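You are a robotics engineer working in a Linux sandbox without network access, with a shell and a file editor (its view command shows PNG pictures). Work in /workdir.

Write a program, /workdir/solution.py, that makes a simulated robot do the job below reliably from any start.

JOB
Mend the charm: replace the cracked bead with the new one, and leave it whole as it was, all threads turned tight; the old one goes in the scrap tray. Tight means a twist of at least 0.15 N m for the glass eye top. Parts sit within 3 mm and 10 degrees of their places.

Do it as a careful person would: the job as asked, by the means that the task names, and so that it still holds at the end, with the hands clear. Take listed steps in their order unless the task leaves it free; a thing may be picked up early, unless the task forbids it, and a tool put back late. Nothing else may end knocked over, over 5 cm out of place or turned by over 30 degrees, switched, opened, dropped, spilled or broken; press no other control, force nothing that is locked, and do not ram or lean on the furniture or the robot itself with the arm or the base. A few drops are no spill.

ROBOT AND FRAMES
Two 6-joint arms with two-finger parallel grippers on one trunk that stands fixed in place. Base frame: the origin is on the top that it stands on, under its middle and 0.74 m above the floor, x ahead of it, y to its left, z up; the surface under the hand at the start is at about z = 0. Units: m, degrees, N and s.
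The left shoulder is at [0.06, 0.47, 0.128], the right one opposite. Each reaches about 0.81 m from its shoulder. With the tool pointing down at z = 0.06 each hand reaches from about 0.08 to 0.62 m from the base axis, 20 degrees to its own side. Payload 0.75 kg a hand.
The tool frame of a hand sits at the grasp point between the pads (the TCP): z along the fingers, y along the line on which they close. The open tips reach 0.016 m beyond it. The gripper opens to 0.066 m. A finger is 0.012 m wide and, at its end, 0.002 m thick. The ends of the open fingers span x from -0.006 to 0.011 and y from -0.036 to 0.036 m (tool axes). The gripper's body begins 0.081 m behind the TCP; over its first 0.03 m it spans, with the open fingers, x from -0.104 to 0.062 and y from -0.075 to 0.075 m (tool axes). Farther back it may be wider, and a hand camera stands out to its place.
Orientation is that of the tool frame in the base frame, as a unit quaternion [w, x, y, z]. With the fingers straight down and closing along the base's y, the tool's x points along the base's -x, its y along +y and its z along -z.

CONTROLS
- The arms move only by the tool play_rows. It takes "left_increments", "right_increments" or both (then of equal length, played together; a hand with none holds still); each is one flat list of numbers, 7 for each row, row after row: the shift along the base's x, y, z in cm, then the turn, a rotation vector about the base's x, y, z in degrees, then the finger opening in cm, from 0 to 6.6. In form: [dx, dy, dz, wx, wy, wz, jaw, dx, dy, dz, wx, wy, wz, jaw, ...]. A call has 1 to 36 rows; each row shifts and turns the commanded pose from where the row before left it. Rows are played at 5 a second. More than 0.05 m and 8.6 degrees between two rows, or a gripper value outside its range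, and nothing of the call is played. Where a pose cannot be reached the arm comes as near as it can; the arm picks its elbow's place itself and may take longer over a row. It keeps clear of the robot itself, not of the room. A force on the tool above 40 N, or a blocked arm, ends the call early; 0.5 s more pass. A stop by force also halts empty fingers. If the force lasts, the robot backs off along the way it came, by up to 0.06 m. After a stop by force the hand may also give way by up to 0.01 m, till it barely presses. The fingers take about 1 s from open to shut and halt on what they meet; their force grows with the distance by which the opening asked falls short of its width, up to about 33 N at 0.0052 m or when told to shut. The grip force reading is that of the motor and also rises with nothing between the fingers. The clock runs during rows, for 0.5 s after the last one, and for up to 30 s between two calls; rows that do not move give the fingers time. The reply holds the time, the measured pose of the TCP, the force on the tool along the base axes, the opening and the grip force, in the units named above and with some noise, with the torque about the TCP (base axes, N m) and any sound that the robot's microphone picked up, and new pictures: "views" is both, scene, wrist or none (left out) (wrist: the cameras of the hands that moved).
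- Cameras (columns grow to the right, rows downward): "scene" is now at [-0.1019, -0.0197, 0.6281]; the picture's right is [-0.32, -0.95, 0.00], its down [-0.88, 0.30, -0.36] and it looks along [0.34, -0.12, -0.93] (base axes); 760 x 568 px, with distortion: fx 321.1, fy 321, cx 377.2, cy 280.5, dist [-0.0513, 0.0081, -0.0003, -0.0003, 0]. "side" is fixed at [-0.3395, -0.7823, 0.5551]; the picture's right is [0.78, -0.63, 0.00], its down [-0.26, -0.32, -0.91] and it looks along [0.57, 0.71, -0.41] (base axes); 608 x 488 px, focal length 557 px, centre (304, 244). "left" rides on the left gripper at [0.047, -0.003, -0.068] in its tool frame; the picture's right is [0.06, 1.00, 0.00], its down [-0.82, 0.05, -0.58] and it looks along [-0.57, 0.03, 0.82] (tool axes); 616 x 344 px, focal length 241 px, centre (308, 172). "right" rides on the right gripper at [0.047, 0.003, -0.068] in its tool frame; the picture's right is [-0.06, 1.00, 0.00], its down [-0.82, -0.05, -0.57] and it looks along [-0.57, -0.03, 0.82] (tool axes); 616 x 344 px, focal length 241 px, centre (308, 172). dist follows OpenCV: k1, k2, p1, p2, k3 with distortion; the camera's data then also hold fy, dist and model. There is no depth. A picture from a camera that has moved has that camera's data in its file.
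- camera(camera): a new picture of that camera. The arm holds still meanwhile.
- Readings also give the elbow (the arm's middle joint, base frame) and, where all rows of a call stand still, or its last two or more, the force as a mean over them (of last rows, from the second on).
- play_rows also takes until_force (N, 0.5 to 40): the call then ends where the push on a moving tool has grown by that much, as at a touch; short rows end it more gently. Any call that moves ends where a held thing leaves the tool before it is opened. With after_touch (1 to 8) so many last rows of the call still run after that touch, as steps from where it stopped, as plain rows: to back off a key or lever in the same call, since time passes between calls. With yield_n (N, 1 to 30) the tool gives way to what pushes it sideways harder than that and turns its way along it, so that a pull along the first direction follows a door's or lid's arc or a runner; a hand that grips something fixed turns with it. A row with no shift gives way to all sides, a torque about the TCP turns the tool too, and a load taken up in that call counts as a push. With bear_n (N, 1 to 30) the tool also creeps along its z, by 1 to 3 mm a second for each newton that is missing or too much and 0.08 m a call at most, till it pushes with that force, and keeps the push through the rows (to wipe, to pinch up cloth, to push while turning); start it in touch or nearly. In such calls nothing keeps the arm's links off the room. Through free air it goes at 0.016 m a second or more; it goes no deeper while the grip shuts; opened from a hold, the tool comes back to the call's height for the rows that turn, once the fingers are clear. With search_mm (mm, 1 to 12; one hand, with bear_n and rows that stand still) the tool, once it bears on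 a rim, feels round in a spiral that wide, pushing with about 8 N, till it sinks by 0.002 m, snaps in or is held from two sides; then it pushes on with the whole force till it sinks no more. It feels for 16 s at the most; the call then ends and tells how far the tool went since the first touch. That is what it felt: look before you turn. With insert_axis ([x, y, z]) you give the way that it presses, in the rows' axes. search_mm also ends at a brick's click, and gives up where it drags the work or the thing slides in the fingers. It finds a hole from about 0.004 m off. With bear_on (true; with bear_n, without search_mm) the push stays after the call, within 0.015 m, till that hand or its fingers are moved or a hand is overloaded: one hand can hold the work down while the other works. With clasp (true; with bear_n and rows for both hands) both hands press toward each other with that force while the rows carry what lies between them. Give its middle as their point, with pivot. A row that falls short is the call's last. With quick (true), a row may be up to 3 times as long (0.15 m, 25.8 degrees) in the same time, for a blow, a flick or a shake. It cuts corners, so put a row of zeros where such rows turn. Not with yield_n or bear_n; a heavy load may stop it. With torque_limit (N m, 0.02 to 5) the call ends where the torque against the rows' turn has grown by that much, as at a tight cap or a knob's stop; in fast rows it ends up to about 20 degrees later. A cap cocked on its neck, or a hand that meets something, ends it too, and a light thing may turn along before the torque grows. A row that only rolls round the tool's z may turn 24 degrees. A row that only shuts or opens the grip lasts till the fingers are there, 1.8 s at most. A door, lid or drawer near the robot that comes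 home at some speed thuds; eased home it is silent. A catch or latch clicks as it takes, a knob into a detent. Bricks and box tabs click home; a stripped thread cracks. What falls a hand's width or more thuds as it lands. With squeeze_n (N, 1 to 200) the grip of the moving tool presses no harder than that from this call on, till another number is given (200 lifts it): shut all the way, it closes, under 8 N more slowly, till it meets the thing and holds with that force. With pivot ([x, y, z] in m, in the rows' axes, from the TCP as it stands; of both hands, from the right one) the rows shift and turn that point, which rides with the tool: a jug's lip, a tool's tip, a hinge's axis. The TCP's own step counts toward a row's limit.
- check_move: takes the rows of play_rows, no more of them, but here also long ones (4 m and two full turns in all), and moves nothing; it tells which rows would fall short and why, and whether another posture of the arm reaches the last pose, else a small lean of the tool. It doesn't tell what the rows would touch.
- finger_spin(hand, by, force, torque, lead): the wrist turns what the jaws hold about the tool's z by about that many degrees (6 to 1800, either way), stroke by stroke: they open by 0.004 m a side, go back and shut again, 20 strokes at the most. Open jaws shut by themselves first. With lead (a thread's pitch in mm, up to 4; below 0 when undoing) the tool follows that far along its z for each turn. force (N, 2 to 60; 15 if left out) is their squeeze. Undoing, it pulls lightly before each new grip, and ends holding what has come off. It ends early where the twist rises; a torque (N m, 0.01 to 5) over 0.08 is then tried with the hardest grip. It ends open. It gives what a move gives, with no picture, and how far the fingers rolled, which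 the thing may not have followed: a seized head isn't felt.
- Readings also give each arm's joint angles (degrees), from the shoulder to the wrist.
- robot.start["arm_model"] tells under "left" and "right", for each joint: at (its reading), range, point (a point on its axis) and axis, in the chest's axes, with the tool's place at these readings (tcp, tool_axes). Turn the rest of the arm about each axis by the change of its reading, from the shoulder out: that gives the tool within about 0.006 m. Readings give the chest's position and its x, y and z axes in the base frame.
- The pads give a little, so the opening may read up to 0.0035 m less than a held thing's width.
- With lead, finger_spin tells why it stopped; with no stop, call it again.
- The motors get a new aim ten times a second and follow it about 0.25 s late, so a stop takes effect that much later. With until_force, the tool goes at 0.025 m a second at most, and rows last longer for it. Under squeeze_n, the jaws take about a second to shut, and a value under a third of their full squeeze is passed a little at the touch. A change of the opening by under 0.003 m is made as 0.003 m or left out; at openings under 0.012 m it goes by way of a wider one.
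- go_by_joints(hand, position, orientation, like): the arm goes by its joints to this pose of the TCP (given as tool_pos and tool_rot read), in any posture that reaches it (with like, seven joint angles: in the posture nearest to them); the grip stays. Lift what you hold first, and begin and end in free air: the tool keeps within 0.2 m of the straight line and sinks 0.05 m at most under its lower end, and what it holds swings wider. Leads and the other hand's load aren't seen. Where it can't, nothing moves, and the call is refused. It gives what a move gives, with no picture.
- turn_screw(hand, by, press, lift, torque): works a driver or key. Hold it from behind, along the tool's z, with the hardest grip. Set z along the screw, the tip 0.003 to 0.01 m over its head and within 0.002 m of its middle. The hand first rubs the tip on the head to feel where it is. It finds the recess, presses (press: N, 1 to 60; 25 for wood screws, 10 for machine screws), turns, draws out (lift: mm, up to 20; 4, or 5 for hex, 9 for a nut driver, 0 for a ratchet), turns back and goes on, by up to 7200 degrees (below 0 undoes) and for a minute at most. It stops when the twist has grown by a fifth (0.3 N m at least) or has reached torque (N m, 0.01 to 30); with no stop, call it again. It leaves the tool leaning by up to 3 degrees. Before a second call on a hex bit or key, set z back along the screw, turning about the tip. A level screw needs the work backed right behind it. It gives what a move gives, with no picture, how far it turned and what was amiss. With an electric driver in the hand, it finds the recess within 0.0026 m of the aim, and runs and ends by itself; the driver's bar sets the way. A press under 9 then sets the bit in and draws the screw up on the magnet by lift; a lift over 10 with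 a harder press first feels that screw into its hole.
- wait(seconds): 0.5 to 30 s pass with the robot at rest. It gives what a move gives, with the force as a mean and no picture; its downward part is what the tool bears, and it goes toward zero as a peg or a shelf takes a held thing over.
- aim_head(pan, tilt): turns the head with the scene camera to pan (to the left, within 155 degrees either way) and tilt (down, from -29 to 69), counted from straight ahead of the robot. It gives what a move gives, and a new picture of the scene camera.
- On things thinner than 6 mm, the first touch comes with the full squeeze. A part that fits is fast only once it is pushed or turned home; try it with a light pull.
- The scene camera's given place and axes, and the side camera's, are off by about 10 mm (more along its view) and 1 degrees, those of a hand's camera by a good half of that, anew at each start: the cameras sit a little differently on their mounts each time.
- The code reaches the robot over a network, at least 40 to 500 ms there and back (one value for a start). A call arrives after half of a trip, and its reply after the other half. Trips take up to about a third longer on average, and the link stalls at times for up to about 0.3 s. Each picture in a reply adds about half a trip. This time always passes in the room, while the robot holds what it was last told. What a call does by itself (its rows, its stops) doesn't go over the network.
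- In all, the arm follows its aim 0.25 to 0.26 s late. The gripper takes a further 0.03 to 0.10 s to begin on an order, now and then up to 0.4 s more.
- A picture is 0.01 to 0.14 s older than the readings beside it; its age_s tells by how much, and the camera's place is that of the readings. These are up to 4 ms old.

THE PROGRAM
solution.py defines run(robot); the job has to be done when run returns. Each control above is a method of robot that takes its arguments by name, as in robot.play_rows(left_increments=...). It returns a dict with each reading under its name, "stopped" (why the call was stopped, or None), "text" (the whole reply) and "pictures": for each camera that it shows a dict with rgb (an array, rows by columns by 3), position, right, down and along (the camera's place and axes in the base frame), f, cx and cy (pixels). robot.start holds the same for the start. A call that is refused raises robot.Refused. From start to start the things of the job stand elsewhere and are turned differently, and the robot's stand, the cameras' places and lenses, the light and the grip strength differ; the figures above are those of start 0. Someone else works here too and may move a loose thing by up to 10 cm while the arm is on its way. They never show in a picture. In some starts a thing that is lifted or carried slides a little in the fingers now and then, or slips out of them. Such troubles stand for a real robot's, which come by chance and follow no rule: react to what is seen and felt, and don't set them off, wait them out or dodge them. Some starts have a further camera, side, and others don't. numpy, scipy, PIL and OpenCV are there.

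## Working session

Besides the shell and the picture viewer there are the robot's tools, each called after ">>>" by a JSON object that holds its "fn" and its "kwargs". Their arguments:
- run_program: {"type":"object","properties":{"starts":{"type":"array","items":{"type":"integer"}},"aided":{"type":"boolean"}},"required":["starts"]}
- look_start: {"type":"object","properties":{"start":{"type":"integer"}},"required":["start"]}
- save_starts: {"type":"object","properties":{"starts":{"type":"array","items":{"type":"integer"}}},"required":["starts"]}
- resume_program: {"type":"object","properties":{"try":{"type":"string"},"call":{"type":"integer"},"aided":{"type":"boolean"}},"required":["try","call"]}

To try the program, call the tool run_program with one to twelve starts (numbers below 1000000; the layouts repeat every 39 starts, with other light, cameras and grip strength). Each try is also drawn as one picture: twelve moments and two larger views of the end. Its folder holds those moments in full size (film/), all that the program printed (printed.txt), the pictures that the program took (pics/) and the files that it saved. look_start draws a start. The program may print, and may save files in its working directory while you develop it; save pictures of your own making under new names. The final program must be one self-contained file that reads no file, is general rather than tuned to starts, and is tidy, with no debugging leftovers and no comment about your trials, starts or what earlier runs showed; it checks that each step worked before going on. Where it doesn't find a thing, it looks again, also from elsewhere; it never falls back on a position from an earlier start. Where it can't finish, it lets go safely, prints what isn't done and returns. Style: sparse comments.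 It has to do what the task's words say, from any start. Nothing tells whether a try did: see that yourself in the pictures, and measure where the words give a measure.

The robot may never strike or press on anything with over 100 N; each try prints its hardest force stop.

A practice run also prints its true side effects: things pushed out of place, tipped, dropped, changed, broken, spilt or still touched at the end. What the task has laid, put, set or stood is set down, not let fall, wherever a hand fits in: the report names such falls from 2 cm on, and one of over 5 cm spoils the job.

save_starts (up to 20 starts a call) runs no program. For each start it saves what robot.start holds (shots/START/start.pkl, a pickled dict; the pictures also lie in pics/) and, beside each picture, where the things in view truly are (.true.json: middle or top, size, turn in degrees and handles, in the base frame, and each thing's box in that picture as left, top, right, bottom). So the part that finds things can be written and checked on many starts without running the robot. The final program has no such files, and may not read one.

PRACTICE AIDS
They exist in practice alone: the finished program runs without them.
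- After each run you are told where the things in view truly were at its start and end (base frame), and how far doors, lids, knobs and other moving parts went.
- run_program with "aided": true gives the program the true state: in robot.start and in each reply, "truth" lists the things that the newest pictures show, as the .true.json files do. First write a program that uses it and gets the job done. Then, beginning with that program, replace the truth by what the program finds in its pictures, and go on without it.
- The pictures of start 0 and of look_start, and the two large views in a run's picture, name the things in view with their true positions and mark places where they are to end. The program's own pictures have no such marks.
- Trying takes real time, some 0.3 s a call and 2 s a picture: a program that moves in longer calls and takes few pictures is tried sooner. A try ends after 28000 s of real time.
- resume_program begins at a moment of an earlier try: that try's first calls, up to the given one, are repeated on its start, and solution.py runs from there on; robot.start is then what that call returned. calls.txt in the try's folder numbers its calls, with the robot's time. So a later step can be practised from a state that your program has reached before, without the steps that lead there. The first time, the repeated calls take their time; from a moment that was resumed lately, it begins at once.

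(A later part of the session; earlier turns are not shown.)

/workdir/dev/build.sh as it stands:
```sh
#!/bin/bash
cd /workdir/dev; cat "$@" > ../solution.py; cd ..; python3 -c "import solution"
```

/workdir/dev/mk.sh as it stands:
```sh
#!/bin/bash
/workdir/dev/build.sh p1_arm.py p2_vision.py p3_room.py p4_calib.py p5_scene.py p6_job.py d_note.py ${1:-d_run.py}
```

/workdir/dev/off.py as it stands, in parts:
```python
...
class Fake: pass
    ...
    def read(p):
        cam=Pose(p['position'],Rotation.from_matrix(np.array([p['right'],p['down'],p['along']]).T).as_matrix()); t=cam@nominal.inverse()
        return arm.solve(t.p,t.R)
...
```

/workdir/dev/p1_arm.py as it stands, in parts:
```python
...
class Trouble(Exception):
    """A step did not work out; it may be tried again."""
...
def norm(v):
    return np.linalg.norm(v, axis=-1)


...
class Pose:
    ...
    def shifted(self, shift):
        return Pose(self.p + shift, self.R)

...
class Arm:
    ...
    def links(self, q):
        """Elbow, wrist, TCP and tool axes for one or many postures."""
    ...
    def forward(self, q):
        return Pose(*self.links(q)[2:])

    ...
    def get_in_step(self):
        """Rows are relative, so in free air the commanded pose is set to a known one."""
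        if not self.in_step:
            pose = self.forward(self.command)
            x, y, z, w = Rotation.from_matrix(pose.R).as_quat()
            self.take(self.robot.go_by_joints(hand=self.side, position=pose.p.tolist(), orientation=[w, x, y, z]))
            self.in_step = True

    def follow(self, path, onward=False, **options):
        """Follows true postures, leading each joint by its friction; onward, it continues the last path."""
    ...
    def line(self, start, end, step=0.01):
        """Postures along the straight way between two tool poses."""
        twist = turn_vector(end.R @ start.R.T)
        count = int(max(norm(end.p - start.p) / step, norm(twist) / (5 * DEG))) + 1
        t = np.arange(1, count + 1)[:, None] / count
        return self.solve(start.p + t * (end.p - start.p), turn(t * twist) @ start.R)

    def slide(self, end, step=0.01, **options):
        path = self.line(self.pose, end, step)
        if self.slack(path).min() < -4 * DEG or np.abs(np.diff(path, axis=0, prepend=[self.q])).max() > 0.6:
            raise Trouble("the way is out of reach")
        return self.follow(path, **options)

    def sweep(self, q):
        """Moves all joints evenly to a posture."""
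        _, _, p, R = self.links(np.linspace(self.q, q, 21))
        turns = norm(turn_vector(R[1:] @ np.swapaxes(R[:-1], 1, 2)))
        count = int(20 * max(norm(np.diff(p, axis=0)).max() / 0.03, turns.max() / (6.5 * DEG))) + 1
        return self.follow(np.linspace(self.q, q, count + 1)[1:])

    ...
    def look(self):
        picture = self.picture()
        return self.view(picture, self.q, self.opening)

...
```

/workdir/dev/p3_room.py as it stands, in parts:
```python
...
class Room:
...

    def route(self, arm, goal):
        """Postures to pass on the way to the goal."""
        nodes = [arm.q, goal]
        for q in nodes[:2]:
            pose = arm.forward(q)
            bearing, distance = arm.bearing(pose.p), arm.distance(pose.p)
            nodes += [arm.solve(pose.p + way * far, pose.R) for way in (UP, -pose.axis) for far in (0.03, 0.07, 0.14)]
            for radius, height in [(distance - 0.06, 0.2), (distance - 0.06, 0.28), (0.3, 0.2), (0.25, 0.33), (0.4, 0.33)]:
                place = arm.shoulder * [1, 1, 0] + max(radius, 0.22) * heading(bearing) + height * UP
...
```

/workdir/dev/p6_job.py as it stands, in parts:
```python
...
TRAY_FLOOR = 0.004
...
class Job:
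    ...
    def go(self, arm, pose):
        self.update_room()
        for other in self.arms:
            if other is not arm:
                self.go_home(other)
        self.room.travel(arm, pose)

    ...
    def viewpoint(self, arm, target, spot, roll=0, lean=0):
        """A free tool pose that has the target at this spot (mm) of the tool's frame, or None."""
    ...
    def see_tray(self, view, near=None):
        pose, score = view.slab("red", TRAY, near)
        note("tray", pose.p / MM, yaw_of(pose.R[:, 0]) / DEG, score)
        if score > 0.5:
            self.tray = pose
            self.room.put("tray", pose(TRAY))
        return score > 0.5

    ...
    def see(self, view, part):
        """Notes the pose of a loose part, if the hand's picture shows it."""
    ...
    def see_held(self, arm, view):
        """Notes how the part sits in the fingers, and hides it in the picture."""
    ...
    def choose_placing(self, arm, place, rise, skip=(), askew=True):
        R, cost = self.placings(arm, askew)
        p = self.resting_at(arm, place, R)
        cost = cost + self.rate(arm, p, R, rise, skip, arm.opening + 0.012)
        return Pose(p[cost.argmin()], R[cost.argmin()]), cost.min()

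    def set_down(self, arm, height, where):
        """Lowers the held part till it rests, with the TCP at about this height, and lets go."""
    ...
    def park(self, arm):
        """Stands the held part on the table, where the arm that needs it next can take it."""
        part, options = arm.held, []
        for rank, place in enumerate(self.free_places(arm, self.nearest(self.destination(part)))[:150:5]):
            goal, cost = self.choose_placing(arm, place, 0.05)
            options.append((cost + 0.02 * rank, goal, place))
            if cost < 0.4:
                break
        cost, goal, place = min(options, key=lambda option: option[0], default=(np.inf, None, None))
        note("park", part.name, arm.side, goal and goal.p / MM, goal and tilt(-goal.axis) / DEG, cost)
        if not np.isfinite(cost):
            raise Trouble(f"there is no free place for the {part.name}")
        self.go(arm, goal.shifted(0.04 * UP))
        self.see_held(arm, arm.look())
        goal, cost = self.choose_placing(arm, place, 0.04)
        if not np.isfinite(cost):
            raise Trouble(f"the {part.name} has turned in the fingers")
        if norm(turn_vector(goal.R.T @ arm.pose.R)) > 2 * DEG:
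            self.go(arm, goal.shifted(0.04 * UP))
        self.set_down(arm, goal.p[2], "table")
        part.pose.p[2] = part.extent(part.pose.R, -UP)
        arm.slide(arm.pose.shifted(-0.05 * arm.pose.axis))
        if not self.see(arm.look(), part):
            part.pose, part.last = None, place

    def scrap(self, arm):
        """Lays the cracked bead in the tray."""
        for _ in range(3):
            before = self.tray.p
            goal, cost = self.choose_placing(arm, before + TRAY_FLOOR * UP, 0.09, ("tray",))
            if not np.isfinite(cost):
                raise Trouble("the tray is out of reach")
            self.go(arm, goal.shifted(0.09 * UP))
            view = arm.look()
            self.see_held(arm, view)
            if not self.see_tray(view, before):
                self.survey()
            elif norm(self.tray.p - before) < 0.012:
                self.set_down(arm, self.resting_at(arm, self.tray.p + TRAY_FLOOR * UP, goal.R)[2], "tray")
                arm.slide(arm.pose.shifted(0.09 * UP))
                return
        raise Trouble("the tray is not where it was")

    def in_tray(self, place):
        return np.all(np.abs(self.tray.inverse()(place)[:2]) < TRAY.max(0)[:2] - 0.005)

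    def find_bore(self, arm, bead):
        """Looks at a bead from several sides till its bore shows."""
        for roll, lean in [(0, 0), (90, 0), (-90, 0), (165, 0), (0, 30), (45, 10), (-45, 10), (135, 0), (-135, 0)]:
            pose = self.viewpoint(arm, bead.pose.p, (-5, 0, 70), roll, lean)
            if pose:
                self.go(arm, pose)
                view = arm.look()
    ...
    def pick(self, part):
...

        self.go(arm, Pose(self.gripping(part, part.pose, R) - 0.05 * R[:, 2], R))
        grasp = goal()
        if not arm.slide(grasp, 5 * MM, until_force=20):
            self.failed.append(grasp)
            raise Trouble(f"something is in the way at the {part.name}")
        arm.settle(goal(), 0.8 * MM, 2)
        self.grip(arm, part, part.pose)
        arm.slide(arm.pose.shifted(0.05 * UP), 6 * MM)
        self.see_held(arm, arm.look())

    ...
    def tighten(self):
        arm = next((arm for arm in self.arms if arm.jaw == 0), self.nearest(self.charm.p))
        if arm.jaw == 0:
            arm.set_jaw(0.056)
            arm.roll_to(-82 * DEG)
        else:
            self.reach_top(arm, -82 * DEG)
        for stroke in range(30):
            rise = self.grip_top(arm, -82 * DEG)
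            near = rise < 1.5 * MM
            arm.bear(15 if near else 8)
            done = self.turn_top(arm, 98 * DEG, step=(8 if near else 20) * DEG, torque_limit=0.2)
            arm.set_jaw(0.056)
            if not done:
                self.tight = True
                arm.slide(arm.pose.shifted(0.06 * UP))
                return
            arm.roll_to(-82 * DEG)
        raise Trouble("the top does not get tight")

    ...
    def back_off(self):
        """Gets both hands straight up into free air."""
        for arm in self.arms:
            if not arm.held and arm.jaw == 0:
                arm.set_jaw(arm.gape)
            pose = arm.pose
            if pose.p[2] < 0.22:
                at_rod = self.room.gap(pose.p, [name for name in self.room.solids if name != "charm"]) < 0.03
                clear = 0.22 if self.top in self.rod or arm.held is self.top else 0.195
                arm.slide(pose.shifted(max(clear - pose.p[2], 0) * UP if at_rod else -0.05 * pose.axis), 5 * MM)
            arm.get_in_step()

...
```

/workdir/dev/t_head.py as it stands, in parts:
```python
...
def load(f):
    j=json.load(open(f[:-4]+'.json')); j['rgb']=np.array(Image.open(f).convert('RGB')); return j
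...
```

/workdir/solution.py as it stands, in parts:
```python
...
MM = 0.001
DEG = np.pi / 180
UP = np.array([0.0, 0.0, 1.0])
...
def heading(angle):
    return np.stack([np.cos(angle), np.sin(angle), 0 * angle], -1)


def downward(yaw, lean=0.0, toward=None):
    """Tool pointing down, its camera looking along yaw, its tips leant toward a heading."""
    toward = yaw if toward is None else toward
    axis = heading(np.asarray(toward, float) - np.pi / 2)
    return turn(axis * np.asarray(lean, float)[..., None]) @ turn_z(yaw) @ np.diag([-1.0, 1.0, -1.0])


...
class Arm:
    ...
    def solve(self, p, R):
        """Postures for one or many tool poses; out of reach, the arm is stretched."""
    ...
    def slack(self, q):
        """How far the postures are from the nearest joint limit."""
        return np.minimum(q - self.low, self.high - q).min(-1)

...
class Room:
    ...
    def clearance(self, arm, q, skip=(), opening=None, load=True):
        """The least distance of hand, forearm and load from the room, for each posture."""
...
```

```bash
cd /workdir && cat > dev/st.py <<'E'
import sys,pickle,types; sys.path.insert(0,'/workdir')
import solution as S
from solution import *
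class U(pickle.Unpickler):
    def find_class(self,m,n):
        return getattr(S,n) if m in('<run_path>','__main__') else super().find_class(m,n)
def state(f): return U(open(f,'rb')).load()
S.note=print
E
cat > /tmp/dbg.py <<'E'
import sys; sys.path.insert(0,'/workdir/dev')
from st import *
job=state('runs/017_start34/state_431.pkl'); arm=job.arms[0]; room=job.room
print(arm.q/DEG, arm.pose.p/MM, arm.slack(arm.q)/DEG, room.clearance(arm,arm.q))
for n in room.solids: print(n, room.clearance(arm,arm.q,[m for m in room.solids if m!=n and m!='table'])/MM)
pose=arm.pose
for way in (UP,-pose.axis):
    for far in (0.03,0.07,0.14):
        q=arm.solve(pose.p+way*far,pose.R); print(q/DEG,room.clearance(arm,q)/MM)
bearing,distance=arm.bearing(pose.p),arm.distance(pose.p)
for radius, height in [(distance - 0.06, 0.2), (distance - 0.06, 0.28), (0.3, 0.2), (0.25, 0.33), (0.4, 0.33)]:
    place = arm.shoulder * [1, 1, 0] + max(radius, 0.22) * heading(bearing) + height * UP
    q=np.r_[arm.solve(place, downward(bearing))[:5], arm.q[5]]; print(radius,height,q/DEG,room.clearance(arm,q)/MM, room.clearance(arm,np.linspace(arm.q,q,40)).min()/MM)
E
python3 /tmp/dbg.py
```

```text
[ -89.    54.6   32.5   -0.2   93.3 -140.6] [  69.2 -107.2   68.4] 5.482661222797382 [0.]
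table [38.8]
mast foot [21.]
mast [33.5]
left plate [38.8]
left tail [38.8]
left shoulder [38.8]
right plate [38.8]
right tail [38.8]
right shoulder [38.8]
leaflet [38.8]
tray [38.8]
foot [38.8]
charm [18.7]
board [38.8]
glass eye top [38.8]
carnelian bead [38.8]
cracked bead [38.8]
[ -89.    57.1   21.9   -0.2  101.4 -140.6] [30.6]
[ -89.    58.8   11.2   -0.2  110.4 -140.6] [44.2]
[ -89.    52.9   11.2   -0.2  116.3 -140.7] [40.4]
[ -89.    57.3   21.5   -0.2  101.6 -140.6] [30.6]
[ -89.    58.8   11.2   -0.2  110.4 -140.6] [44.4]
[ -89.    53.    11.2   -0.2  116.2 -140.6] [40.8]
0.5172900463251786 0.2 [ -89.1   35.9   41.9    0.   102.2 -140.6] [31.7] 14.933053734448972
0.5172900463251786 0.28 [ -89.1   44.6   11.2    0.   124.2 -140.6] [44.4] 16.980111082279976
0.3 0.2 [ -89.1  -10.9  107.4    0.    83.5 -140.6] [104.] 8.276964288366381
0.25 0.33 [ -89.1  -17.5   88.5    0.   109.  -140.6] [146.3] 14.769996463823302
0.4 0.33 [ -89.1   13.2   52.6    0.   114.2 -140.6] [78.6] 16.398948730493228
```

```bash
cd /workdir && python3 - <<'E'
p='dev/p3_room.py'; s=open(p).read()
a=s.index('    def route(self')
s=s[:a]+'''    def route(self, arm, goal, margin):
        """Postures to pass on the way to the goal with this much room to spare, or None."""
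        nodes = [arm.q, goal]
        for q in nodes[:2]:
            pose = arm.forward(q)
            bearing, distance = arm.bearing(pose.p), arm.distance(pose.p)
            ways = UP, -pose.axis, UP - 0.4 * heading(bearing)
            nodes += [arm.solve(pose.p + way * far, pose.R) for way in ways for far in (0.03, 0.07, 0.14)]
            for radius, height in [(distance - 0.06, 0.2), (distance - 0.06, 0.28), (0.3, 0.2), (0.25, 0.33), (0.4, 0.33)]:
                place = arm.shoulder * [1, 1, 0] + max(radius, 0.22) * heading(bearing) + height * UP
                nodes.append(np.r_[arm.solve(place, downward(bearing))[:5], q[5]])
        nodes = np.array(nodes)
        gaps = self.clearance(arm, nodes)
        gaps[:2] -= 0.002 if margin > 0.01 else 0.005
        usable = (gaps > min(margin, *gaps[:2])) & (arm.slack(nodes) > 0)
        usable[:2] = True
        nodes = nodes[usable]
        costs = norm((nodes[:, None] - nodes) * [0.5, 0.5, 0.3, 0.2, 0.2, 0.02]) + 0.05
        checked = set()
        while True:
            lengths, before = dijkstra(costs, indices=0, return_predecessors=True)
            if not np.isfinite(lengths[1]):
                return None
            path = [1]
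            while path[0]:
                path.insert(0, before[path[0]])
            legs = [leg for leg in zip(path, path[1:]) if leg not in checked]
            if not legs:
                return nodes[path[1:]]
            for a, b in legs:
                checked.add((a, b))
                way = np.linspace(nodes[a], nodes[b], 40)
                tcp = arm.links(way)[2]
                ends = [gaps[k] + 0.1 * norm(tcp - tcp[-k]) for k in (0, 1) if k in (a, b)]
                if np.any(self.clearance(arm, way) < np.min([np.full(40, margin), *ends], 0)):
                    costs[a, b] = 0

    def travel(self, arm, goal):
        routes = (self.route(arm, arm.solve(goal.p, goal.R), margin) for margin in (0.02, 0.012, 0.005))
        route = next((route for route in routes if route is not None), None)
        if route is None:
            raise Trouble("there is no free way")
        for q in route:
            if not arm.sweep(q):
                raise Trouble("the arm was stopped on its way")
            arm.get_in_step()
'''
open(p,'w').write(s)

p='dev/p1_arm.py'; s=open(p).read()
s=s.replace('''    def sweep(self, q):''','''    def withdraw(self, shift):
        """Shifts the hand as far as the arm can."""
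        path = self.line(self.pose, self.pose.shifted(shift), 5 * MM)
        able = np.logical_and.accumulate(self.slack(path) > min(self.slack(self.q), 0) - 1 * DEG)
        if able.any():
            self.follow(path[able])

    def sweep(self, q):''')
open(p,'w').write(s)

p='dev/p6_job.py'; s=open(p).read()
s=s.replace('''                arm.slide(pose.shifted(max(clear - pose.p[2], 0) * UP if at_rod else -0.05 * pose.axis), 5 * MM)''','''                arm.withdraw(max(clear - pose.p[2], 0) * UP if at_rod else -0.05 * pose.axis)''')
s=s.replace("        arm.slide(arm.pose.shifted(-0.05 * arm.pose.axis))\n","        arm.withdraw(-0.05 * arm.pose.axis)\n")
s=s.replace("        arm.slide(arm.pose.shifted(0.05 * UP), 6 * MM)\n","        arm.withdraw(0.05 * UP)\n")
s=s.replace("                arm.slide(arm.pose.shifted(0.09 * UP))\n","                arm.withdraw(0.09 * UP)\n")
s=s.replace("                arm.slide(arm.pose.shifted(0.06 * UP))\n","                arm.withdraw(0.06 * UP)\n")
a=s.index('    def scrap(self'); b=s.index('    def in_tray(')
s=s[:a]+'''    def scrap(self, arm):
        """Lays the cracked bead in the tray."""
        self.go(arm, self.viewpoint(arm, self.tray.p, (-35, 0, 130)) or self.over_tray(arm).shifted(0.09 * UP))
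        for _ in range(3):
            before, view = self.tray.p, arm.look()
            self.see_held(arm, view)
            if not self.see_tray(view, before):
                self.tray = None
                break
            goal = self.over_tray(arm)
            self.go(arm, goal.shifted(0.06 * UP))
            if norm(self.tray.p - before) < 0.015:
                self.set_down(arm, goal.p[2], "tray")
                arm.withdraw(0.07 * UP)
                self.cracked.last = self.tray.p
                if not (self.see(arm.look(), self.cracked) and self.in_tray(self.cracked.pose.p)):
                    self.cracked.where, self.cracked.pose = "table", None
                return
        raise Trouble("the tray is not where it was")

    def over_tray(self, arm):
        goal, cost = self.choose_placing(arm, self.tray.p + TRAY_FLOOR * UP, 0.07, ("tray",))
        if not np.isfinite(cost):
            raise Trouble("the tray is out of reach")
        return goal

'''+s[b:]
open(p,'w').write(s)
E
dev/mk.sh; cat > /tmp/dbg.py <<'E'
import sys; sys.path.insert(0,'/workdir/dev')
from st import *
job=state('runs/017_start34/state_431.pkl'); arm=job.arms[0]; room=job.room
for m in (0.02,0.012,0.005):
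    r=room.route(arm,arm.solve(np.array([.269,.179,.07]),downward(-1.0)),m); print(None if r is None else r/DEG)
E
python3 /tmp/dbg.py
```

```text
None
[[ -89.    38.9   34.8   -0.2  106.7 -140.6]
 [ -54.3    2.2  104.5   -0.    73.4    3. ]
 [ -54.3    7.4  112.3    0.    60.4    3. ]]
[[ -89.1   35.9   41.9    0.   102.2 -140.6]
 [ -54.3    2.2  104.5   -0.    73.4    3. ]
 [ -54.3    7.4  112.3    0.    60.4    3. ]]
```

>>> {"fn": "run_program", "kwargs": {"starts": [0,5,1,6,8,17,34,35], "aided": true}}

```text
start 0: the program ran to its end; ended at 1441 s after 1150 calls; force stops 0; side effects: none; picture: runs/018_start0/film.png
truly, at the start (base frame, m): charm foot middle [0.137, 0.022, 0.074], turned -89.0 degrees; amethyst bead middle [0.137, 0.022, 0.044], turned -89.0 degrees; brass spacer middle [0.137, 0.022, 0.065], turned -89.0 degrees; new bead middle [0.026, -0.31, 0.027], turned 138.0 degrees; white spacer middle [0.137, 0.022, 0.106], turned -89.0 degrees; carnelian bead middle [0.137, 0.022, 0.125], turned -89.0 degrees; glass eye top middle [0.137, 0.022, 0.167], turned -89.0 degrees; cracked bead middle [0.137, 0.022, 0.085], turned -89.0 degrees; scrap tray top [0.156, 0.185, 0.004], turned -75.0 degrees; sealed bead pot middle [0.45, -0.54, 0.039], turned -90.0 degrees; sealed bead pot middle [0.47, -0.45, 0.039], turned -90.0 degrees; scrap tray middle [0.156, 0.185, 0.013], turned -75.0 degrees; sealed bead pot middle [0.46, 0.45, 0.039], turned -90.0 degrees; leaflet middle [0.344, -0.014, 0.133], turned -90.0 degrees
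truly, at the end (base frame, m): charm foot middle [0.136, 0.023, 0.074], turned -92.0 degrees; amethyst bead middle [0.136, 0.024, 0.044], turned -92.0 degrees; brass spacer middle [0.136, 0.024, 0.065], turned -92.0 degrees; new bead middle [0.136, 0.024, 0.085], turned 117.0 degrees; white spacer middle [0.136, 0.024, 0.106], turned -99.0 degrees; carnelian bead middle [0.136, 0.024, 0.125], turned -93.0 degrees; glass eye top middle [0.136, 0.023, 0.167], turned -24.0 degrees; cracked bead middle [0.155, 0.192, 0.019], turned -46.0 degrees; scrap tray top [0.156, 0.185, 0.004], turned -75.0 degrees; sealed bead pot middle [0.46, 0.45, 0.039], turned -90.0 degrees; sealed bead pot middle [0.45, -0.54, 0.039], turned -90.0 degrees; sealed bead pot middle [0.47, -0.45, 0.039], turned -90.0 degrees
T 455 the glass eye top does not go on the rod
T 512 the glass eye top does not go on the rod
T 580 the glass eye top does not go on the rod
T 638 the glass eye top does not go on the rod
T 704 the glass eye top does not go on the rod
T 786 the glass eye top does not go on the rod
T 875 the glass eye top does not go on the rod
T 970 the glass eye top does not go on the rod
END checked True troubles 8 clock 1440.6 calls 1150

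start 5: the program ran to its end; ended at 925 s after 552 calls; force stops 0; side effects: none; picture: runs/018_start5/film.png
truly, at the start (base frame, m): charm foot middle [0.154, -0.002, 0.074], turned -90.0 degrees; amethyst bead middle [0.154, -0.002, 0.044], turned -90.0 degrees; brass spacer middle [0.154, -0.002, 0.065], turned -90.0 degrees; new bead middle [0.19, -0.098, 0.015], turned 134.0 degrees; white spacer middle [0.154, -0.002, 0.106], turned -90.0 degrees; carnelian bead middle [0.154, -0.002, 0.125], turned -90.0 degrees; glass eye top middle [0.154, -0.002, 0.167], turned -90.0 degrees; cracked bead middle [0.154, -0.002, 0.085], turned -90.0 degrees; scrap tray top [0.132, 0.188, 0.004], turned -63.0 degrees; scrap tray middle [0.132, 0.188, 0.013], turned -63.0 degrees; sealed bead pot middle [0.5, -0.54, 0.039], turned -90.0 degrees; sealed bead pot middle [0.52, -0.45, 0.039], turned -90.0 degrees; leaflet middle [0.431, -0.108, 0.133], turned -78.0 degrees; sealed bead pot middle [0.51, 0.45, 0.039], turned -90.0 degrees
truly, at the end (base frame, m): charm foot middle [0.152, -0.012, 0.074], turned -92.0 degrees; amethyst bead middle [0.152, -0.012, 0.044], turned -92.0 degrees; brass spacer middle [0.152, -0.012, 0.065], turned -92.0 degrees; new bead middle [0.152, -0.011, 0.085], turned -114.0 degrees; white spacer middle [0.152, -0.011, 0.106], turned -87.0 degrees; carnelian bead middle [0.152, -0.011, 0.125], turned -88.0 degrees; glass eye top middle [0.152, -0.012, 0.167], turned -41.0 degrees; cracked bead middle [0.127, 0.192, 0.019], turned -82.0 degrees; scrap tray top [0.132, 0.188, 0.004], turned -63.0 degrees; sealed bead pot middle [0.5, -0.54, 0.039], turned -90.0 degrees; sealed bead pot middle [0.51, 0.45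, 0.039], turned -90.0 degrees; sealed bead pot middle [0.52, -0.45, 0.039], turned -90.0 degrees; scrap tray middle [0.132, 0.188, 0.013], turned -63.0 degrees
END checked True troubles 0 clock 925.0 calls 552

start 1: the program ran to its end; ended at 459 s after 295 calls; force stops 0; side effects: wj charm teal is still touched; picture: runs/018_start1/film.png
truly, at the start (base frame, m): charm foot middle [0.129, -0.046, 0.074], turned -138.0 degrees; amethyst bead middle [0.129, -0.046, 0.044], turned -138.0 degrees; brass spacer middle [0.129, -0.046, 0.065], turned -138.0 degrees; new bead middle [-0.017, -0.233, 0.016], turned 100.0 degrees; white spacer middle [0.129, -0.046, 0.106], turned -138.0 degrees; carnelian bead middle [0.129, -0.046, 0.125], turned -138.0 degrees; glass eye top middle [0.129, -0.046, 0.167], turned -138.0 degrees; cracked bead middle [0.129, -0.046, 0.085], turned -138.0 degrees; scrap tray top [0.127, 0.149, 0.004], turned -55.0 degrees; leaflet middle [0.484, -0.108, 0.133], turned -92.0 degrees; scrap tray middle [0.127, 0.149, 0.013], turned -55.0 degrees; bead peg board middle [0.086, -0.264, 0.011], turned -92.0 degrees
truly, at the end (base frame, m): charm foot middle [0.129, -0.048, 0.074], turned -135.0 degrees; amethyst bead middle [0.129, -0.049, 0.044], turned -135.0 degrees; brass spacer middle [0.129, -0.049, 0.065], turned -135.0 degrees; new bead middle [0.13, -0.048, 0.187], turned 154.0 degrees; white spacer middle [0.29, -0.229, 0.006], turned -155.0 degrees; carnelian bead middle [0.322, -0.123, 0.013], turned -166.0 degrees; glass eye top middle [0.233, -0.152, 0.03], turned -31.0 degrees; cracked bead middle [0.128, 0.155, 0.019], turned -126.0 degrees; scrap tray top [0.128, 0.149, 0.004], turned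 -55.0 degrees; scrap tray middle [0.128, 0.149, 0.013], turned -55.0 degrees; bead peg board middle [0.086, -0.264, 0.011], turned -92.0 degrees; leaflet middle [0.484, -0.108, 0.133], turned -92.0 degrees; sealed bead pot middle [0.51, 0.4, 0.039], turned -90.0 degrees
CRASH Refused('row 1 steps farther than a row can; nothing moved')
END checked False troubles 0 clock 458.6 calls 294

start 6: the program ran to its end; ended at 776 s after 522 calls; force stops 0; side effects: none; picture: runs/018_start6/film.png
truly, at the start (base frame, m): charm foot middle [0.216, -0.04, 0.074], turned -103.0 degrees; amethyst bead middle [0.216, -0.04, 0.044], turned -103.0 degrees; brass spacer middle [0.216, -0.04, 0.065], turned -103.0 degrees; new bead middle [-0.006, -0.342, 0.016], turned 52.0 degrees; white spacer middle [0.216, -0.04, 0.106], turned -103.0 degrees; carnelian bead middle [0.216, -0.04, 0.125], turned -103.0 degrees; glass eye top middle [0.216, -0.04, 0.167], turned -103.0 degrees; cracked bead middle [0.216, -0.04, 0.085], turned -103.0 degrees; scrap tray top [0.215, 0.202, 0.004], turned -93.0 degrees; leaflet middle [0.416, 0.05, 0.133], turned -85.0 degrees; scrap tray middle [0.215, 0.202, 0.013], turned -93.0 degrees; bead peg board middle [0.099, -0.259, 0.011], turned -95.0 degrees
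truly, at the end (base frame, m): charm foot middle [0.214, -0.043, 0.074], turned -111.0 degrees; amethyst bead middle [0.214, -0.043, 0.044], turned -111.0 degrees; brass spacer middle [0.214, -0.043, 0.065], turned -111.0 degrees; new bead middle [0.213, -0.043, 0.085], turned 4.0 degrees; white spacer middle [0.214, -0.043, 0.106], turned -110.0 degrees; carnelian bead middle [0.214, -0.043, 0.125], turned -108.0 degrees; glass eye top middle [0.214, -0.043, 0.167], turned -57.0 degrees; cracked bead middle [0.218, 0.205, 0.019], turned -73.0 degrees; scrap tray top [0.215, 0.202, 0.004], turned -93.0 degrees; sealed bead pot middle [0.51, 0.45, 0.039], turned -90.0 degrees; sealed bead pot middle [0.5, -0.54, 0.039], turned -90.0 degrees; sealed bead pot middle [0.52, -0.45, 0.039], turned -90.0 degrees; bead peg board middle [0.099, -0.259, 0.011], turned -95.0 degrees; scrap tray middle [0.215, 0.202, 0.013], turned -93.0 degrees
END checked True troubles 0 clock 776.1 calls 522

start 8: the program ran to its end; ended at 927 s after 565 calls; force stops 0; side effects: none; picture: runs/018_start8/film.png
truly, at the start (base frame, m): charm foot middle [0.26, -0.168, 0.074], turned -102.0 degrees; amethyst bead middle [0.26, -0.168, 0.044], turned -102.0 degrees; brass spacer middle [0.26, -0.168, 0.065], turned -102.0 degrees; new bead middle [0.248, -0.314, 0.015], turned -76.0 degrees; white spacer middle [0.26, -0.168, 0.106], turned -102.0 degrees; carnelian bead middle [0.26, -0.168, 0.125], turned -102.0 degrees; glass eye top middle [0.26, -0.168, 0.167], turned -102.0 degrees; cracked bead middle [0.26, -0.168, 0.085], turned -102.0 degrees; scrap tray top [0.209, -0.022, 0.004], turned 16.0 degrees; sealed bead pot middle [0.47, -0.5, 0.039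], turned -90.0 degrees; sealed bead pot middle [0.45, -0.59, 0.039], turned -90.0 degrees; sealed bead pot middle [0.46, 0.4, 0.039], turned -90.0 degrees; leaflet middle [0.435, -0.142, 0.133], turned -88.0 degrees
truly, at the end (base frame, m): charm foot middle [0.261, -0.166, 0.074], turned -105.0 degrees; amethyst bead middle [0.261, -0.166, 0.044], turned -105.0 degrees; brass spacer middle [0.261, -0.166, 0.065], turned -105.0 degrees; new bead middle [0.261, -0.166, 0.085], turned -52.0 degrees; white spacer middle [0.261, -0.166, 0.106], turned -109.0 degrees; carnelian bead middle [0.261, -0.166, 0.125], turned -108.0 degrees; glass eye top middle [0.261, -0.166, 0.167], turned -65.0 degrees; cracked bead middle [0.213, -0.016, 0.019], turned -90.0 degrees; scrap tray top [0.209, -0.022, 0.004], turned 16.0 degrees; sealed bead pot middle [0.47, -0.5, 0.039], turned -90.0 degrees; sealed bead pot middle [0.46, 0.4, 0.039], turned -90.0 degrees; sealed bead pot middle [0.45, -0.59, 0.039], turned -90.0 degrees; leaflet middle [0.435, -0.142, 0.133], turned -88.0 degrees
END checked True troubles 0 clock 927.2 calls 565

start 17: the program ran to its end; ended at 493 s after 320 calls; force stops 0; side effects: wj charm teal is still touched; picture: runs/018_start17/film.png
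truly, at the start (base frame, m): charm foot middle [0.089, 0.187, 0.074], turned -100.0 degrees; amethyst bead middle [0.089, 0.187, 0.044], turned -100.0 degrees; brass spacer middle [0.089, 0.187, 0.065], turned -100.0 degrees; new bead middle [0.124, 0.001, 0.015], turned 77.0 degrees; white spacer middle [0.089, 0.187, 0.106], turned -100.0 degrees; carnelian bead middle [0.089, 0.187, 0.125], turned -100.0 degrees; glass eye top middle [0.089, 0.187, 0.167], turned -100.0 degrees; cracked bead middle [0.089, 0.187, 0.085], turned -100.0 degrees; scrap tray top [0.228, 0.149, 0.004], turned -76.0 degrees; sealed bead pot middle [0.5, -0.44, 0.039], turned -90.0 degrees; leaflet middle [0.415, 0.135, 0.133], turned -93.0 degrees; sealed bead pot middle [0.52, -0.35, 0.039], turned -90.0 degrees; sealed bead pot middle [0.51, 0.55, 0.039], turned -90.0 degrees; scrap tray middle [0.228, 0.149, 0.013], turned -76.0 degrees; sealed bead pot middle [0.51, -0.69, 0.039], turned -90.0 degrees
truly, at the end (base frame, m): charm foot middle [0.088, 0.185, 0.074], turned -97.0 degrees; amethyst bead middle [0.088, 0.185, 0.044], turned -97.0 degrees; brass spacer middle [0.088, 0.185, 0.065], turned -97.0 degrees; new bead middle [0.086, 0.183, 0.17], turned 47.0 degrees; white spacer middle [0.25, 0.293, 0.006], turned -47.0 degrees; carnelian bead middle [-0.008, 0.25, 0.013], turned -127.0 degrees; glass eye top middle [-0.023, 0.161, 0.03], turned -61.0 degrees; cracked bead middle [0.23, 0.152, 0.019], turned -67.0 degrees; scrap tray top [0.228, 0.149, 0.004], turned -76.0 degrees; scrap tray middle [0.228, 0.149, 0.013], turned -76.0 degrees; leaflet middle [0.415, 0.135, 0.133], turned -93.0 degrees; sealed bead pot middle [0.5, -0.44, 0.039], turned -90.0 degrees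; bead peg board middle [0.156, -0.163, 0.011], turned -117.0 degrees; sealed bead pot middle [0.52, -0.35, 0.039], turned -90.0 degrees; sealed bead pot middle [0.51, -0.69, 0.039], turned -90.0 degrees
T 246 the new bead has moved
CRASH Refused('row 1 steps farther than a row can; nothing moved')
END checked False troubles 1 clock 493.0 calls 319

start 34: the program ran to its end; ended at 1030 s after 665 calls; force stops 0; side effects: none; picture: runs/018_start34/film.png
truly, at the start (base frame, m): charm foot middle [0.17, 0.002, 0.074], turned -107.0 degrees; amethyst bead middle [0.17, 0.002, 0.044], turned -107.0 degrees; brass spacer middle [0.17, 0.002, 0.065], turned -107.0 degrees; new bead middle [0.346, -0.277, 0.016], turned 143.0 degrees; white spacer middle [0.17, 0.002, 0.106], turned -107.0 degrees; carnelian bead middle [0.17, 0.002, 0.125], turned -107.0 degrees; glass eye top middle [0.17, 0.002, 0.167], turned -107.0 degrees; cracked bead middle [0.17, 0.002, 0.085], turned -107.0 degrees; scrap tray top [0.138, 0.155, 0.004], turned -102.0 degrees; leaflet middle [0.422, -0.048, 0.133], turned -97.0 degrees; scrap tray middle [0.138, 0.155, 0.013], turned -102.0 degrees; bead peg board middle [0.149, -0.249, 0.011], turned -64.0 degrees; sealed bead pot middle [0.51, 0.45, 0.039], turned -90.0 degrees
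truly, at the end (base frame, m): charm foot middle [0.17, 0.007, 0.074], turned -107.0 degrees; amethyst bead middle [0.17, 0.007, 0.044], turned -107.0 degrees; brass spacer middle [0.17, 0.007, 0.065], turned -107.0 degrees; new bead middle [0.17, 0.007, 0.085], turned 34.0 degrees; white spacer middle [0.17, 0.007, 0.106], turned -105.0 degrees; carnelian bead middle [0.171, 0.007, 0.125], turned -174.0 degrees; glass eye top middle [0.17, 0.007, 0.167], turned -24.0 degrees; cracked bead middle [0.14, 0.159, 0.019], turned -106.0 degrees; scrap tray top [0.138, 0.155, 0.004], turned -102.0 degrees; sealed bead pot middle [0.51, 0.45, 0.039], turned -90.0 degrees; sealed bead pot middle [0.5, -0.54, 0.039], turned -90.0 degrees; sealed bead pot middle [0.52, -0.45, 0.039], turned -90.0 degrees; bead peg board middle [0.149, -0.249, 0.011], turned -64.0 degrees
T 251 the new bead has slipped out of the fingers
T 477 the carnelian bead does not go on the rod
END checked True troubles 2 clock 1029.8 calls 665

start 35: the program ran to its end; ended at 911 s after 556 calls; force stops 0; side effects: none; picture: runs/018_start35/film.png
truly, at the start (base frame, m): charm foot middle [0.137, -0.074, 0.074], turned 97.0 degrees; amethyst bead middle [0.137, -0.074, 0.044], turned 97.0 degrees; brass spacer middle [0.137, -0.074, 0.065], turned 97.0 degrees; new bead middle [-0.078, 0.194, 0.016], turned 162.0 degrees; white spacer middle [0.137, -0.074, 0.106], turned 97.0 degrees; carnelian bead middle [0.137, -0.074, 0.125], turned 97.0 degrees; glass eye top middle [0.137, -0.074, 0.167], turned 97.0 degrees; cracked bead middle [0.137, -0.074, 0.085], turned 97.0 degrees; scrap tray top [-0.004, -0.157, 0.004], turned 79.0 degrees
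truly, at the end (base frame, m): charm foot middle [0.137, -0.084, 0.074], turned 93.0 degrees; amethyst bead middle [0.137, -0.084, 0.044], turned 93.0 degrees; brass spacer middle [0.137, -0.084, 0.065], turned 93.0 degrees; new bead middle [0.138, -0.085, 0.085], turned 31.0 degrees; white spacer middle [0.138, -0.084, 0.106], turned 84.0 degrees; carnelian bead middle [0.138, -0.085, 0.125], turned 89.0 degrees; glass eye top middle [0.137, -0.084, 0.167], turned 137.0 degrees; cracked bead middle [-0.002, -0.161, 0.019], turned 69.0 degrees; scrap tray top [-0.004, -0.157, 0.004], turned 79.0 degrees
T 261 the new bead has moved
END checked True troubles 1 clock 911.0 calls 556
```

```bash
cd /workdir; for s in 5 6 8 34 35 0; do echo start $s; grep -E "turned|  top|!! call" runs/018_start$s/log.txt | tail -7 | cut -c1-190; done; grep -v "^   lower" runs/018_start1/log.txt | cut -c1-170 | tail -32
```

```text
start 5
  top 0.11 70.22 0.89
  turned True 96.84 [-0.6 -0.5 17.8] [ 31. -21.   2.] TRUE rel [  0.    1.  167.5] tilt 0.0 yaw -108 | foot z 0.5 tilt 0.0 yaw -92
  top -0.30 70.36 0.86
  turned True 96.76 [-0.4  0.  17.5] [ 10. -11.   3.] TRUE rel [  0.    0.  167.5] tilt 0.0 yaw 73 | foot z 0.5 tilt 0.0 yaw -92
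  top -1.07 71.08 0.90
   !! call 547 play_rows stopped in row 16 (right hand): the torque grew by the amount asked; the commanded pose is now the measured one []
  turned False 29.79 [-0.7 -2.2  0.5] [17. -7. -7.] TRUE rel [  0.    0.  166.5] tilt 0.0 yaw -41 | foot z 0.5 tilt 0.0 yaw -92
start 6
  top -0.25 61.53 0.94
  turned True 97.48 [-0.7  1.3 17.7] [ 28. -24.   5.] TRUE rel [  0.    0.  167.5] tilt 0.0 yaw -118 | foot z 0.5 tilt 0.0 yaw -111
  top -0.68 62.04 0.93
  turned True 97.53 [ 0.2  1.8 19.4] [-21.  -6.   1.] TRUE rel [  0.    0.  167.5] tilt 0.0 yaw 63 | foot z 0.5 tilt 0.0 yaw -112
  top -1.04 62.26 0.93
   !! call 517 play_rows stopped in row 16 (right hand): the torque grew by the amount asked; the commanded pose is now the measured one []
  turned False 37.50 [-0.1 -0.6  0.7] [ 12.   6. -19.] TRUE rel [  0.    0.  166.5] tilt 0.0 yaw -57 | foot z 0.5 tilt 0.0 yaw -111
start 8
  top 0.43 52.03 0.87
  turned True 96.87 [ 0.   3.2 17.1] [-46.  37.   2.] TRUE rel [  0.    0.  167.5] tilt 0.0 yaw -129 | foot z 0.5 tilt 0.0 yaw -105
  top -0.05 51.81 0.82
  turned True 97.02 [-0.7  2.5 18.7] [-22.  16.   0.] TRUE rel [  0.    0.  167.5] tilt 0.0 yaw 51 | foot z 0.5 tilt 0.0 yaw -106
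  top -0.48 51.73 0.91
   !! call 560 play_rows stopped in row 16 (right hand): the torque grew by the amount asked; the commanded pose is now the measured one []
  turned False 32.65 [-0.6 -2.3  4.3] [-22. -10. -12.] TRUE rel [  0.    0.  166.5] tilt 0.0 yaw -65 | foot z 0.5 tilt 0.0 yaw -105
start 34
  top -0.58 95.57 0.96
  turned True 98.15 [-0.7  4.3 19.5] [1. 8. 6.] TRUE rel [  0.    0.  167.5] tilt 0.0 yaw -85 | foot z 0.5 tilt 0.0 yaw -107
  top -1.11 95.26 0.94
  turned True 98.31 [ 0.2  0.8 12.1] [-2. -3. 10.] TRUE rel [  0.   -1.  167.5] tilt 0.0 yaw 95 | foot z 0.5 tilt 0.0 yaw -107
  top -1.36 95.37 0.96
   !! call 660 play_rows stopped in row 16 (left hand): the torque grew by the amount asked; the commanded pose is now the measured one []
  turned False 36.66 [ 0.3 -0.7  6.1] [  6.  -3. -21.] TRUE rel [  0.    0.  166.5] tilt 0.0 yaw -24 | foot z 0.5 tilt 0.0 yaw -107
start 35
  top -0.07 71.71 0.93
  turned True 97.13 [ 0.9 -2.8 24.5] [15.  2.  5.] TRUE rel [  0.    0.  167.5] tilt 0.0 yaw 71 | foot z 0.5 tilt 0.0 yaw 94
  top -0.46 70.98 0.94
  turned True 97.05 [ 0.   0.4 20.4] [-22.  -2.   3.] TRUE rel [  0.    0.  167.5] tilt 0.0 yaw -108 | foot z 0.5 tilt 0.0 yaw 93
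  top -0.95 71.82 0.95
   !! call 551 play_rows stopped in row 16 (right hand): the torque grew by the amount asked; the commanded pose is now the measured one []
  turned False 32.15 [ 0.2 -0.3  4.7] [  1. -21. -21.] TRUE rel [  0.    0.  166.5] tilt 0.0 yaw 137 | foot z 0.5 tilt 0.0 yaw 93
start 0
  top -0.57 90.51 0.95
  turned True 96.46 [-1.4  1.5 17.8] [-30.  16.   4.] TRUE rel [  0.    0.  167.5] tilt 0.0 yaw -89 | foot z 0.5 tilt 0.0 yaw -93
  top -0.99 90.90 0.89
  turned True 96.74 [ 0.9 -0.3 22. ] [ 9. 18. -1.] TRUE rel [  0.    0.  167.5] tilt 0.0 yaw 92 | foot z 0.5 tilt 0.0 yaw -93
  top -1.42 91.19 0.95
   !! call 1144 play_rows stopped in row 16 (left hand): the torque grew by the amount asked; the commanded pose is now the measured one []
  turned False 32.03 [0.8 1.2 0. ] [-7. -8. -6.] TRUE rel [  0.    1.  166.5] tilt 0.0 yaw -24 | foot z 0.5 tilt 0.0 yaw -92
grip new bead 30.40 [-1.   2.8  0.6]
  held new bead [2.2 0.1 9.2] [-7.6 -6.9] 1.00 30.40
== call 291 clock 453.70 [('crac', 'tray'), ('new ', 'hand'), ('whit', 'table'), ('carn', 'table'), ('glas', 'table')]
  held new bead [ 2.1 -0.1  9.2] [-1.  23.3] 1.00 30.40
  charm 0 [119.8 -49.    2.1] [-0.   0.2] 0.85
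Traceback (most recent call last):
  File "solution.py", line 1790, in run
    job.advance()
    ~~~~~~~~~~~^^
  File "solution.py", line 1677, in advance
    self.thread(arm) if self.can_thread(arm) else self.park(arm)
    ~~~~~~~~~~~^^^^^
  File "solution.py", line 1515, in thread
    arm.arrive(goal(over + 0.006).shifted(aside))
    ~~~~~~~~~~^^^^^^^^^^^^^^^^^^^^^^^^^^^^^^^^^^^
  File "solution.py", line 266, in arrive
    self.follow([before, before, (before + q) / 2, q])
    ~~~~~~~~~~~^^^^^^^^^^^^^^^^^^^^^^^^^^^^^^^^^^^^^^^
  File "solution.py", line 230, in follow
    done = self.play(np.array(commands), **options)
  File "solution.py", line 190, in play
    self.take(self.robot.play_rows(**self.rows(part), **options))
              ~~~~~~~~~~~~~~~~~~~~^^^^^^^^^^^^^^^^^^^^^^^^^^^^^^
  File "solution.py", line 1750, in f
    out = v(**a)
Refused: row 1 steps farther than a row can; nothing moved
```

```bash
cd /workdir && for s in 5 6 8 34 35 0; do echo start $s; awk '/== call/{b=""} {b=b"\n"$0} /turned True 9/{if(!d){print b; d=1}}' runs/018_start$s/log.txt | grep -E "miss|lowered|turned" | tail -3 | cut -c1-170;  grep -c "turned True 9" runs/018_start$s/log.txt; grep turned runs/018_start$s/log.txt | tail -1 | cut -c50-170; done; grep -v "^   lower" runs/018_start0/log.txt | awk '/== call 39[0-9]|== call 38[0-9]/{f=1} f' | cut -c1-170 | head -60
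```

```text
start 5
  miss [-2.8  0.4 -0.1] TRUE rel [  1.   -1.  183.5] tilt 1.0 yaw -10 | foot z 0.5 tilt 0.0 yaw -89
lowered [-0.1 -0.4 -4.7] [1.1 5.4 0.7]
  turned True 97.03 [ 0.4  2.1 14.7] [-22.  -8.   5.] TRUE rel [  0.    0.  171.5] tilt 0.0 yaw -108 | foot z 0.5 tilt 0.0 yaw -89
12
.] TRUE rel [  0.    0.  166.5] tilt 0.0 yaw -41 | foot z 0.5 tilt 0.0 yaw -92
start 6
  miss [-0.2 -0.  -0.7] TRUE rel [ -1.   -2.  183.5] tilt 1.0 yaw -21 | foot z 0.5 tilt 0.0 yaw -101
lowered [ 0.3  1.4 -4.9] [0.9 3.6 5.5]
  turned True 97.51 [-1.2 -3.2 15.7] [-19.  -4.   4.] TRUE rel [  0.    0.  171.5] tilt 0.0 yaw -118 | foot z 0.5 tilt 0.0 yaw -101
12
-19.] TRUE rel [  0.    0.  166.5] tilt 0.0 yaw -57 | foot z 0.5 tilt 0.0 yaw -111
start 8
  miss [-2.4  0.7 -0.4] TRUE rel [  1.   -1.  183.5] tilt 1.0 yaw -31 | foot z 0.5 tilt 0.0 yaw -99
lowered [ 0.6  1.7 -5.4] [-0.1  2.1  6. ]
  turned True 97.24 [ 1.4  3.2 13.3] [-9.  5.  5.] TRUE rel [  0.    0.  171.5] tilt 0.0 yaw -129 | foot z 0.5 tilt 0.0 yaw -99
12
-12.] TRUE rel [  0.    0.  166.5] tilt 0.0 yaw -65 | foot z 0.5 tilt 0.0 yaw -105
start 34
  miss [ 0.5  0.8 -0.6] TRUE rel [  0.    1.  183.5] tilt 1.0 yaw 10 | foot z 0.5 tilt 0.0 yaw -106
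lowered [-0.5 -0.2 -4.9] [ 1.5 -7.   3.1]
  turned True 97.62 [ 0.6 -4.1 15.4] [13. 11.  2.] TRUE rel [  0.    0.  171.5] tilt 0.0 yaw -85 | foot z 0.5 tilt 0.0 yaw -106
12
-21.] TRUE rel [  0.    0.  166.5] tilt 0.0 yaw -24 | foot z 0.5 tilt 0.0 yaw -107
start 35
  miss [0.5 0.7 1.1] TRUE rel [  0.   -2.  182.5] tilt 0.0 yaw 170 | foot z 0.5 tilt 0.0 yaw 100
lowered [ 0.   1.6 -5.4] [-0.4  2.5  5.6]
  turned True 97.00 [-0.1  0.  14.9] [26. -9.  4.] TRUE rel [  0.    0.  171.5] tilt 0.0 yaw 70 | foot z 0.5 tilt 0.0 yaw 100
12
-21.] TRUE rel [  0.    0.  166.5] tilt 0.0 yaw 137 | foot z 0.5 tilt 0.0 yaw 93
start 0
  miss [0.9 1.1 0.7] TRUE rel [  1.    0.  182.5] tilt 1.0 yaw 10 | foot z 0.5 tilt 0.0 yaw -86
lowered [ 0.4 -1.  -5.2] [ 1.4 -4.7  2.2]
  turned True 95.57 [-1.2  1.8 15.2] [109.   3.   3.] TRUE rel [  0.    0.  171.5] tilt 0.0 yaw -85 | foot z 0.5 tilt 0.0 yaw -83
12
TRUE rel [  0.    1.  166.5] tilt 0.0 yaw -24 | foot z 0.5 tilt 0.0 yaw -92
== call 384 clock 558.20 [('crac', 'tray'), ('glas', 'table')]
  see glass eye top 3 1.22 [ 29.4 119.7  34.2] [-0.  0.  1.] 1.18 ([0.039, 0.13, 0.03], 20.0, 0)
grasp glass eye top left 0.28 0.14
  see glass eye top 3 1.16 [ 30.3 118.9  35.1] [-0.  0.  1.] 2.98 ([0.039, 0.13, 0.03], 20.0, 0)
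  see glass eye top 3 1.17 [ 30.7 118.1  37. ] [-0.   0.1  1. ] 4.00 ([0.039, 0.13, 0.03], 20.0, 0)
grip glass eye top 42.50 [ 0.2 -1.4 -0.3]
  held glass eye top [ 4.7 -0.2  8.7] [ 3.8 -1.7] 0.63 42.50
== call 397 clock 576.40 [('crac', 'tray'), ('glas', 'hand')]
  held glass eye top [ 5.6 -0.1  7.4] [ 4.6 -1.6] 0.74 42.50
  charm 0 [125.7  15.9   1.1] [ 0.4 -0.1] 0.95
  held glass eye top [ 5.9 -0.1  6.9] [ 4.9 -1.3] 0.74 42.50
  charm 0 [125.6  15.2   1.1] [0.5 0.1] 0.92
  miss [-0.   1.5  0.1] TRUE rel [  2.    0.  179.5] tilt 6.0 yaw 10 | foot z 0.5 tilt 0.0 yaw -85
  held glass eye top [ 5.8 -0.1  7. ] [ 5. -1.] 0.74 42.50
  charm 0 [125.7  15.4   1.1] [0.5 0. ] 0.92
  miss [-2.1  0.6  1.1] TRUE rel [  4.    1.  178.5] tilt 6.0 yaw 11 | foot z 0.5 tilt 0.0 yaw -85
  held glass eye top [ 5.8 -0.   6.9] [ 5.  -0.9] 0.75 42.50
  charm 0 [125.5  15.2   1. ] [0.4 0.1] 0.90
  miss [0.3 0.6 0.6] TRUE rel [  1.    1.  179.5] tilt 6.0 yaw 10 | foot z 0.5 tilt 0.0 yaw -85
lowered [-0.1  0.   2.6] [ 1.4 -4.6  7.6]
  held glass eye top [ 5.9 -0.   6.9] [ 5. -1.] 0.75 42.50
  charm 0 [125.3  15.1   1.1] [0.5 0.1] 0.90
  miss [ 0.1  1.6 -0.1] TRUE rel [  1.    2.  179.5] tilt 6.0 yaw 10 | foot z 0.5 tilt 0.0 yaw -85
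  held glass eye top [ 5.9 -0.1  6.8] [ 5.3 -0.6] 0.74 42.50
  charm 0 [125.3  15.1   1.1] [0.5 0.1] 0.87
  miss [ 0.  -0.1 -0.2] TRUE rel [  1.    4.  180.5] tilt 6.0 yaw 10 | foot z 0.5 tilt 0.0 yaw -85
lowered [-0.3  2.7  3.1] [ 1.1 -3.6  5.9]
  held glass eye top [ 5.9 -0.   6.8] [ 5.1 -1. ] 0.75 42.50
  charm 0 [126.   15.    1.1] [0.4 0.1] 0.91
  miss [-0.4  0.4 -1. ] TRUE rel [  3.   -1.  180.5] tilt 6.0 yaw 11 | foot z 0.5 tilt 0.0 yaw -85
lowered [-0.9 -2.6 -0.5] [ 0.9 -4.6  5. ]
  held glass eye top [ 5.9 -0.1  7. ] [ 5.8 -1.3] 0.74 42.50
  charm 0 [125.7  15.5   1. ] [ 0.3 -0. ] 0.92
  miss [ 0.   1.6 -0.2] TRUE rel [  3.    0.  180.5] tilt 5.0 yaw 10 | foot z 0.5 tilt 0.0 yaw -85
  held glass eye top [ 5.9 -0.1  7. ] [ 6.  -0.8] 0.70 42.50
  charm 0 [125.4  15.4   1.1] [ 0.4 -0.1] 0.95
  miss [ 0.  -0.6 -0.8] TRUE rel [  2.    2.  180.5] tilt 6.0 yaw 10 | foot z 0.5 tilt 0.0 yaw -85
lowered [1.9 1.  2.5] [ 0.4 -4.6  4.9]
  held glass eye top [ 5.9 -0.1  6.9] [ 6.2 -0.3] 0.72 42.50
  charm 0 [125.5  15.7   0.9] [0.5 0. ] 0.92
  miss [-0.6  1.   1. ] TRUE rel [ -1.    0.  178.5] tilt 6.0 yaw 10 | foot z 0.5 tilt 0.0 yaw -85
  held glass eye top [ 5.9 -0.1  6.9] [ 6.2 -0.5] 0.70 42.50
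  charm 0 [125.6  15.8   0.9] [ 0.4 -0.1] 0.97
  miss [-1.3  0.7 -0.2] TRUE rel [  0.    0.  180.5] tilt 6.0 yaw 11 | foot z 0.5 tilt 0.0 yaw -85
  held glass eye top [ 5.9 -0.1  6.8] [6.2 0.2] 0.68 42.50
  charm 0 [125.7  15.7   0.8] [ 0.4 -0. ] 0.93
  miss [ 0.6 -0.9  1.5] TRUE rel [ -2.    2.  178.5] tilt 7.0 yaw 10 | foot z 0.5 tilt 0.0 yaw -85
  held glass eye top [ 5.9 -0.   6.9] [ 6.2 -0.4] 0.72 42.50
  charm 0 [125.4  15.5   0.9] [0.3 0.1] 0.91
  miss [-0.3  0.8 -1.6] TRUE rel [ -1.    0.  181.5] tilt 6.0 yaw 10 | foot z 0.5 tilt 0.0 yaw -85
  held glass eye top [ 5.9 -0.1  6.9] [ 6.2 -0.5] 0.71 42.50
  charm 0 [125.7  16.    0.8] [ 0.4 -0. ] 0.91
  miss [-0.3 -0.3 -0.4] TRUE rel [ -1.    1.  180.5] tilt 6.0 yaw 10 | foot z 0.5 tilt 0.0 yaw -85
lowered [-1.6 -0.4  2.9] [ 0.  -5.1  6.3]
TROUBLE the glass eye top does not go on the rod at call 455
== call 456 clock 640.00 [('crac', 'tray'), ('glas', 'hand')]
  held glass eye top [ 5.9 -0.1  7. ] [ 5.7 -1.3] 0.72 42.50
  charm 0 [125.5  16.    0.8] [ 0.3 -0.1] 0.92
  held glass eye top [ 5.9 -0.1  6.9] [ 6.1 -0.6] 0.71 42.50
  charm 0 [125.8  15.6   1.1] [0.4 0. ] 0.92
```

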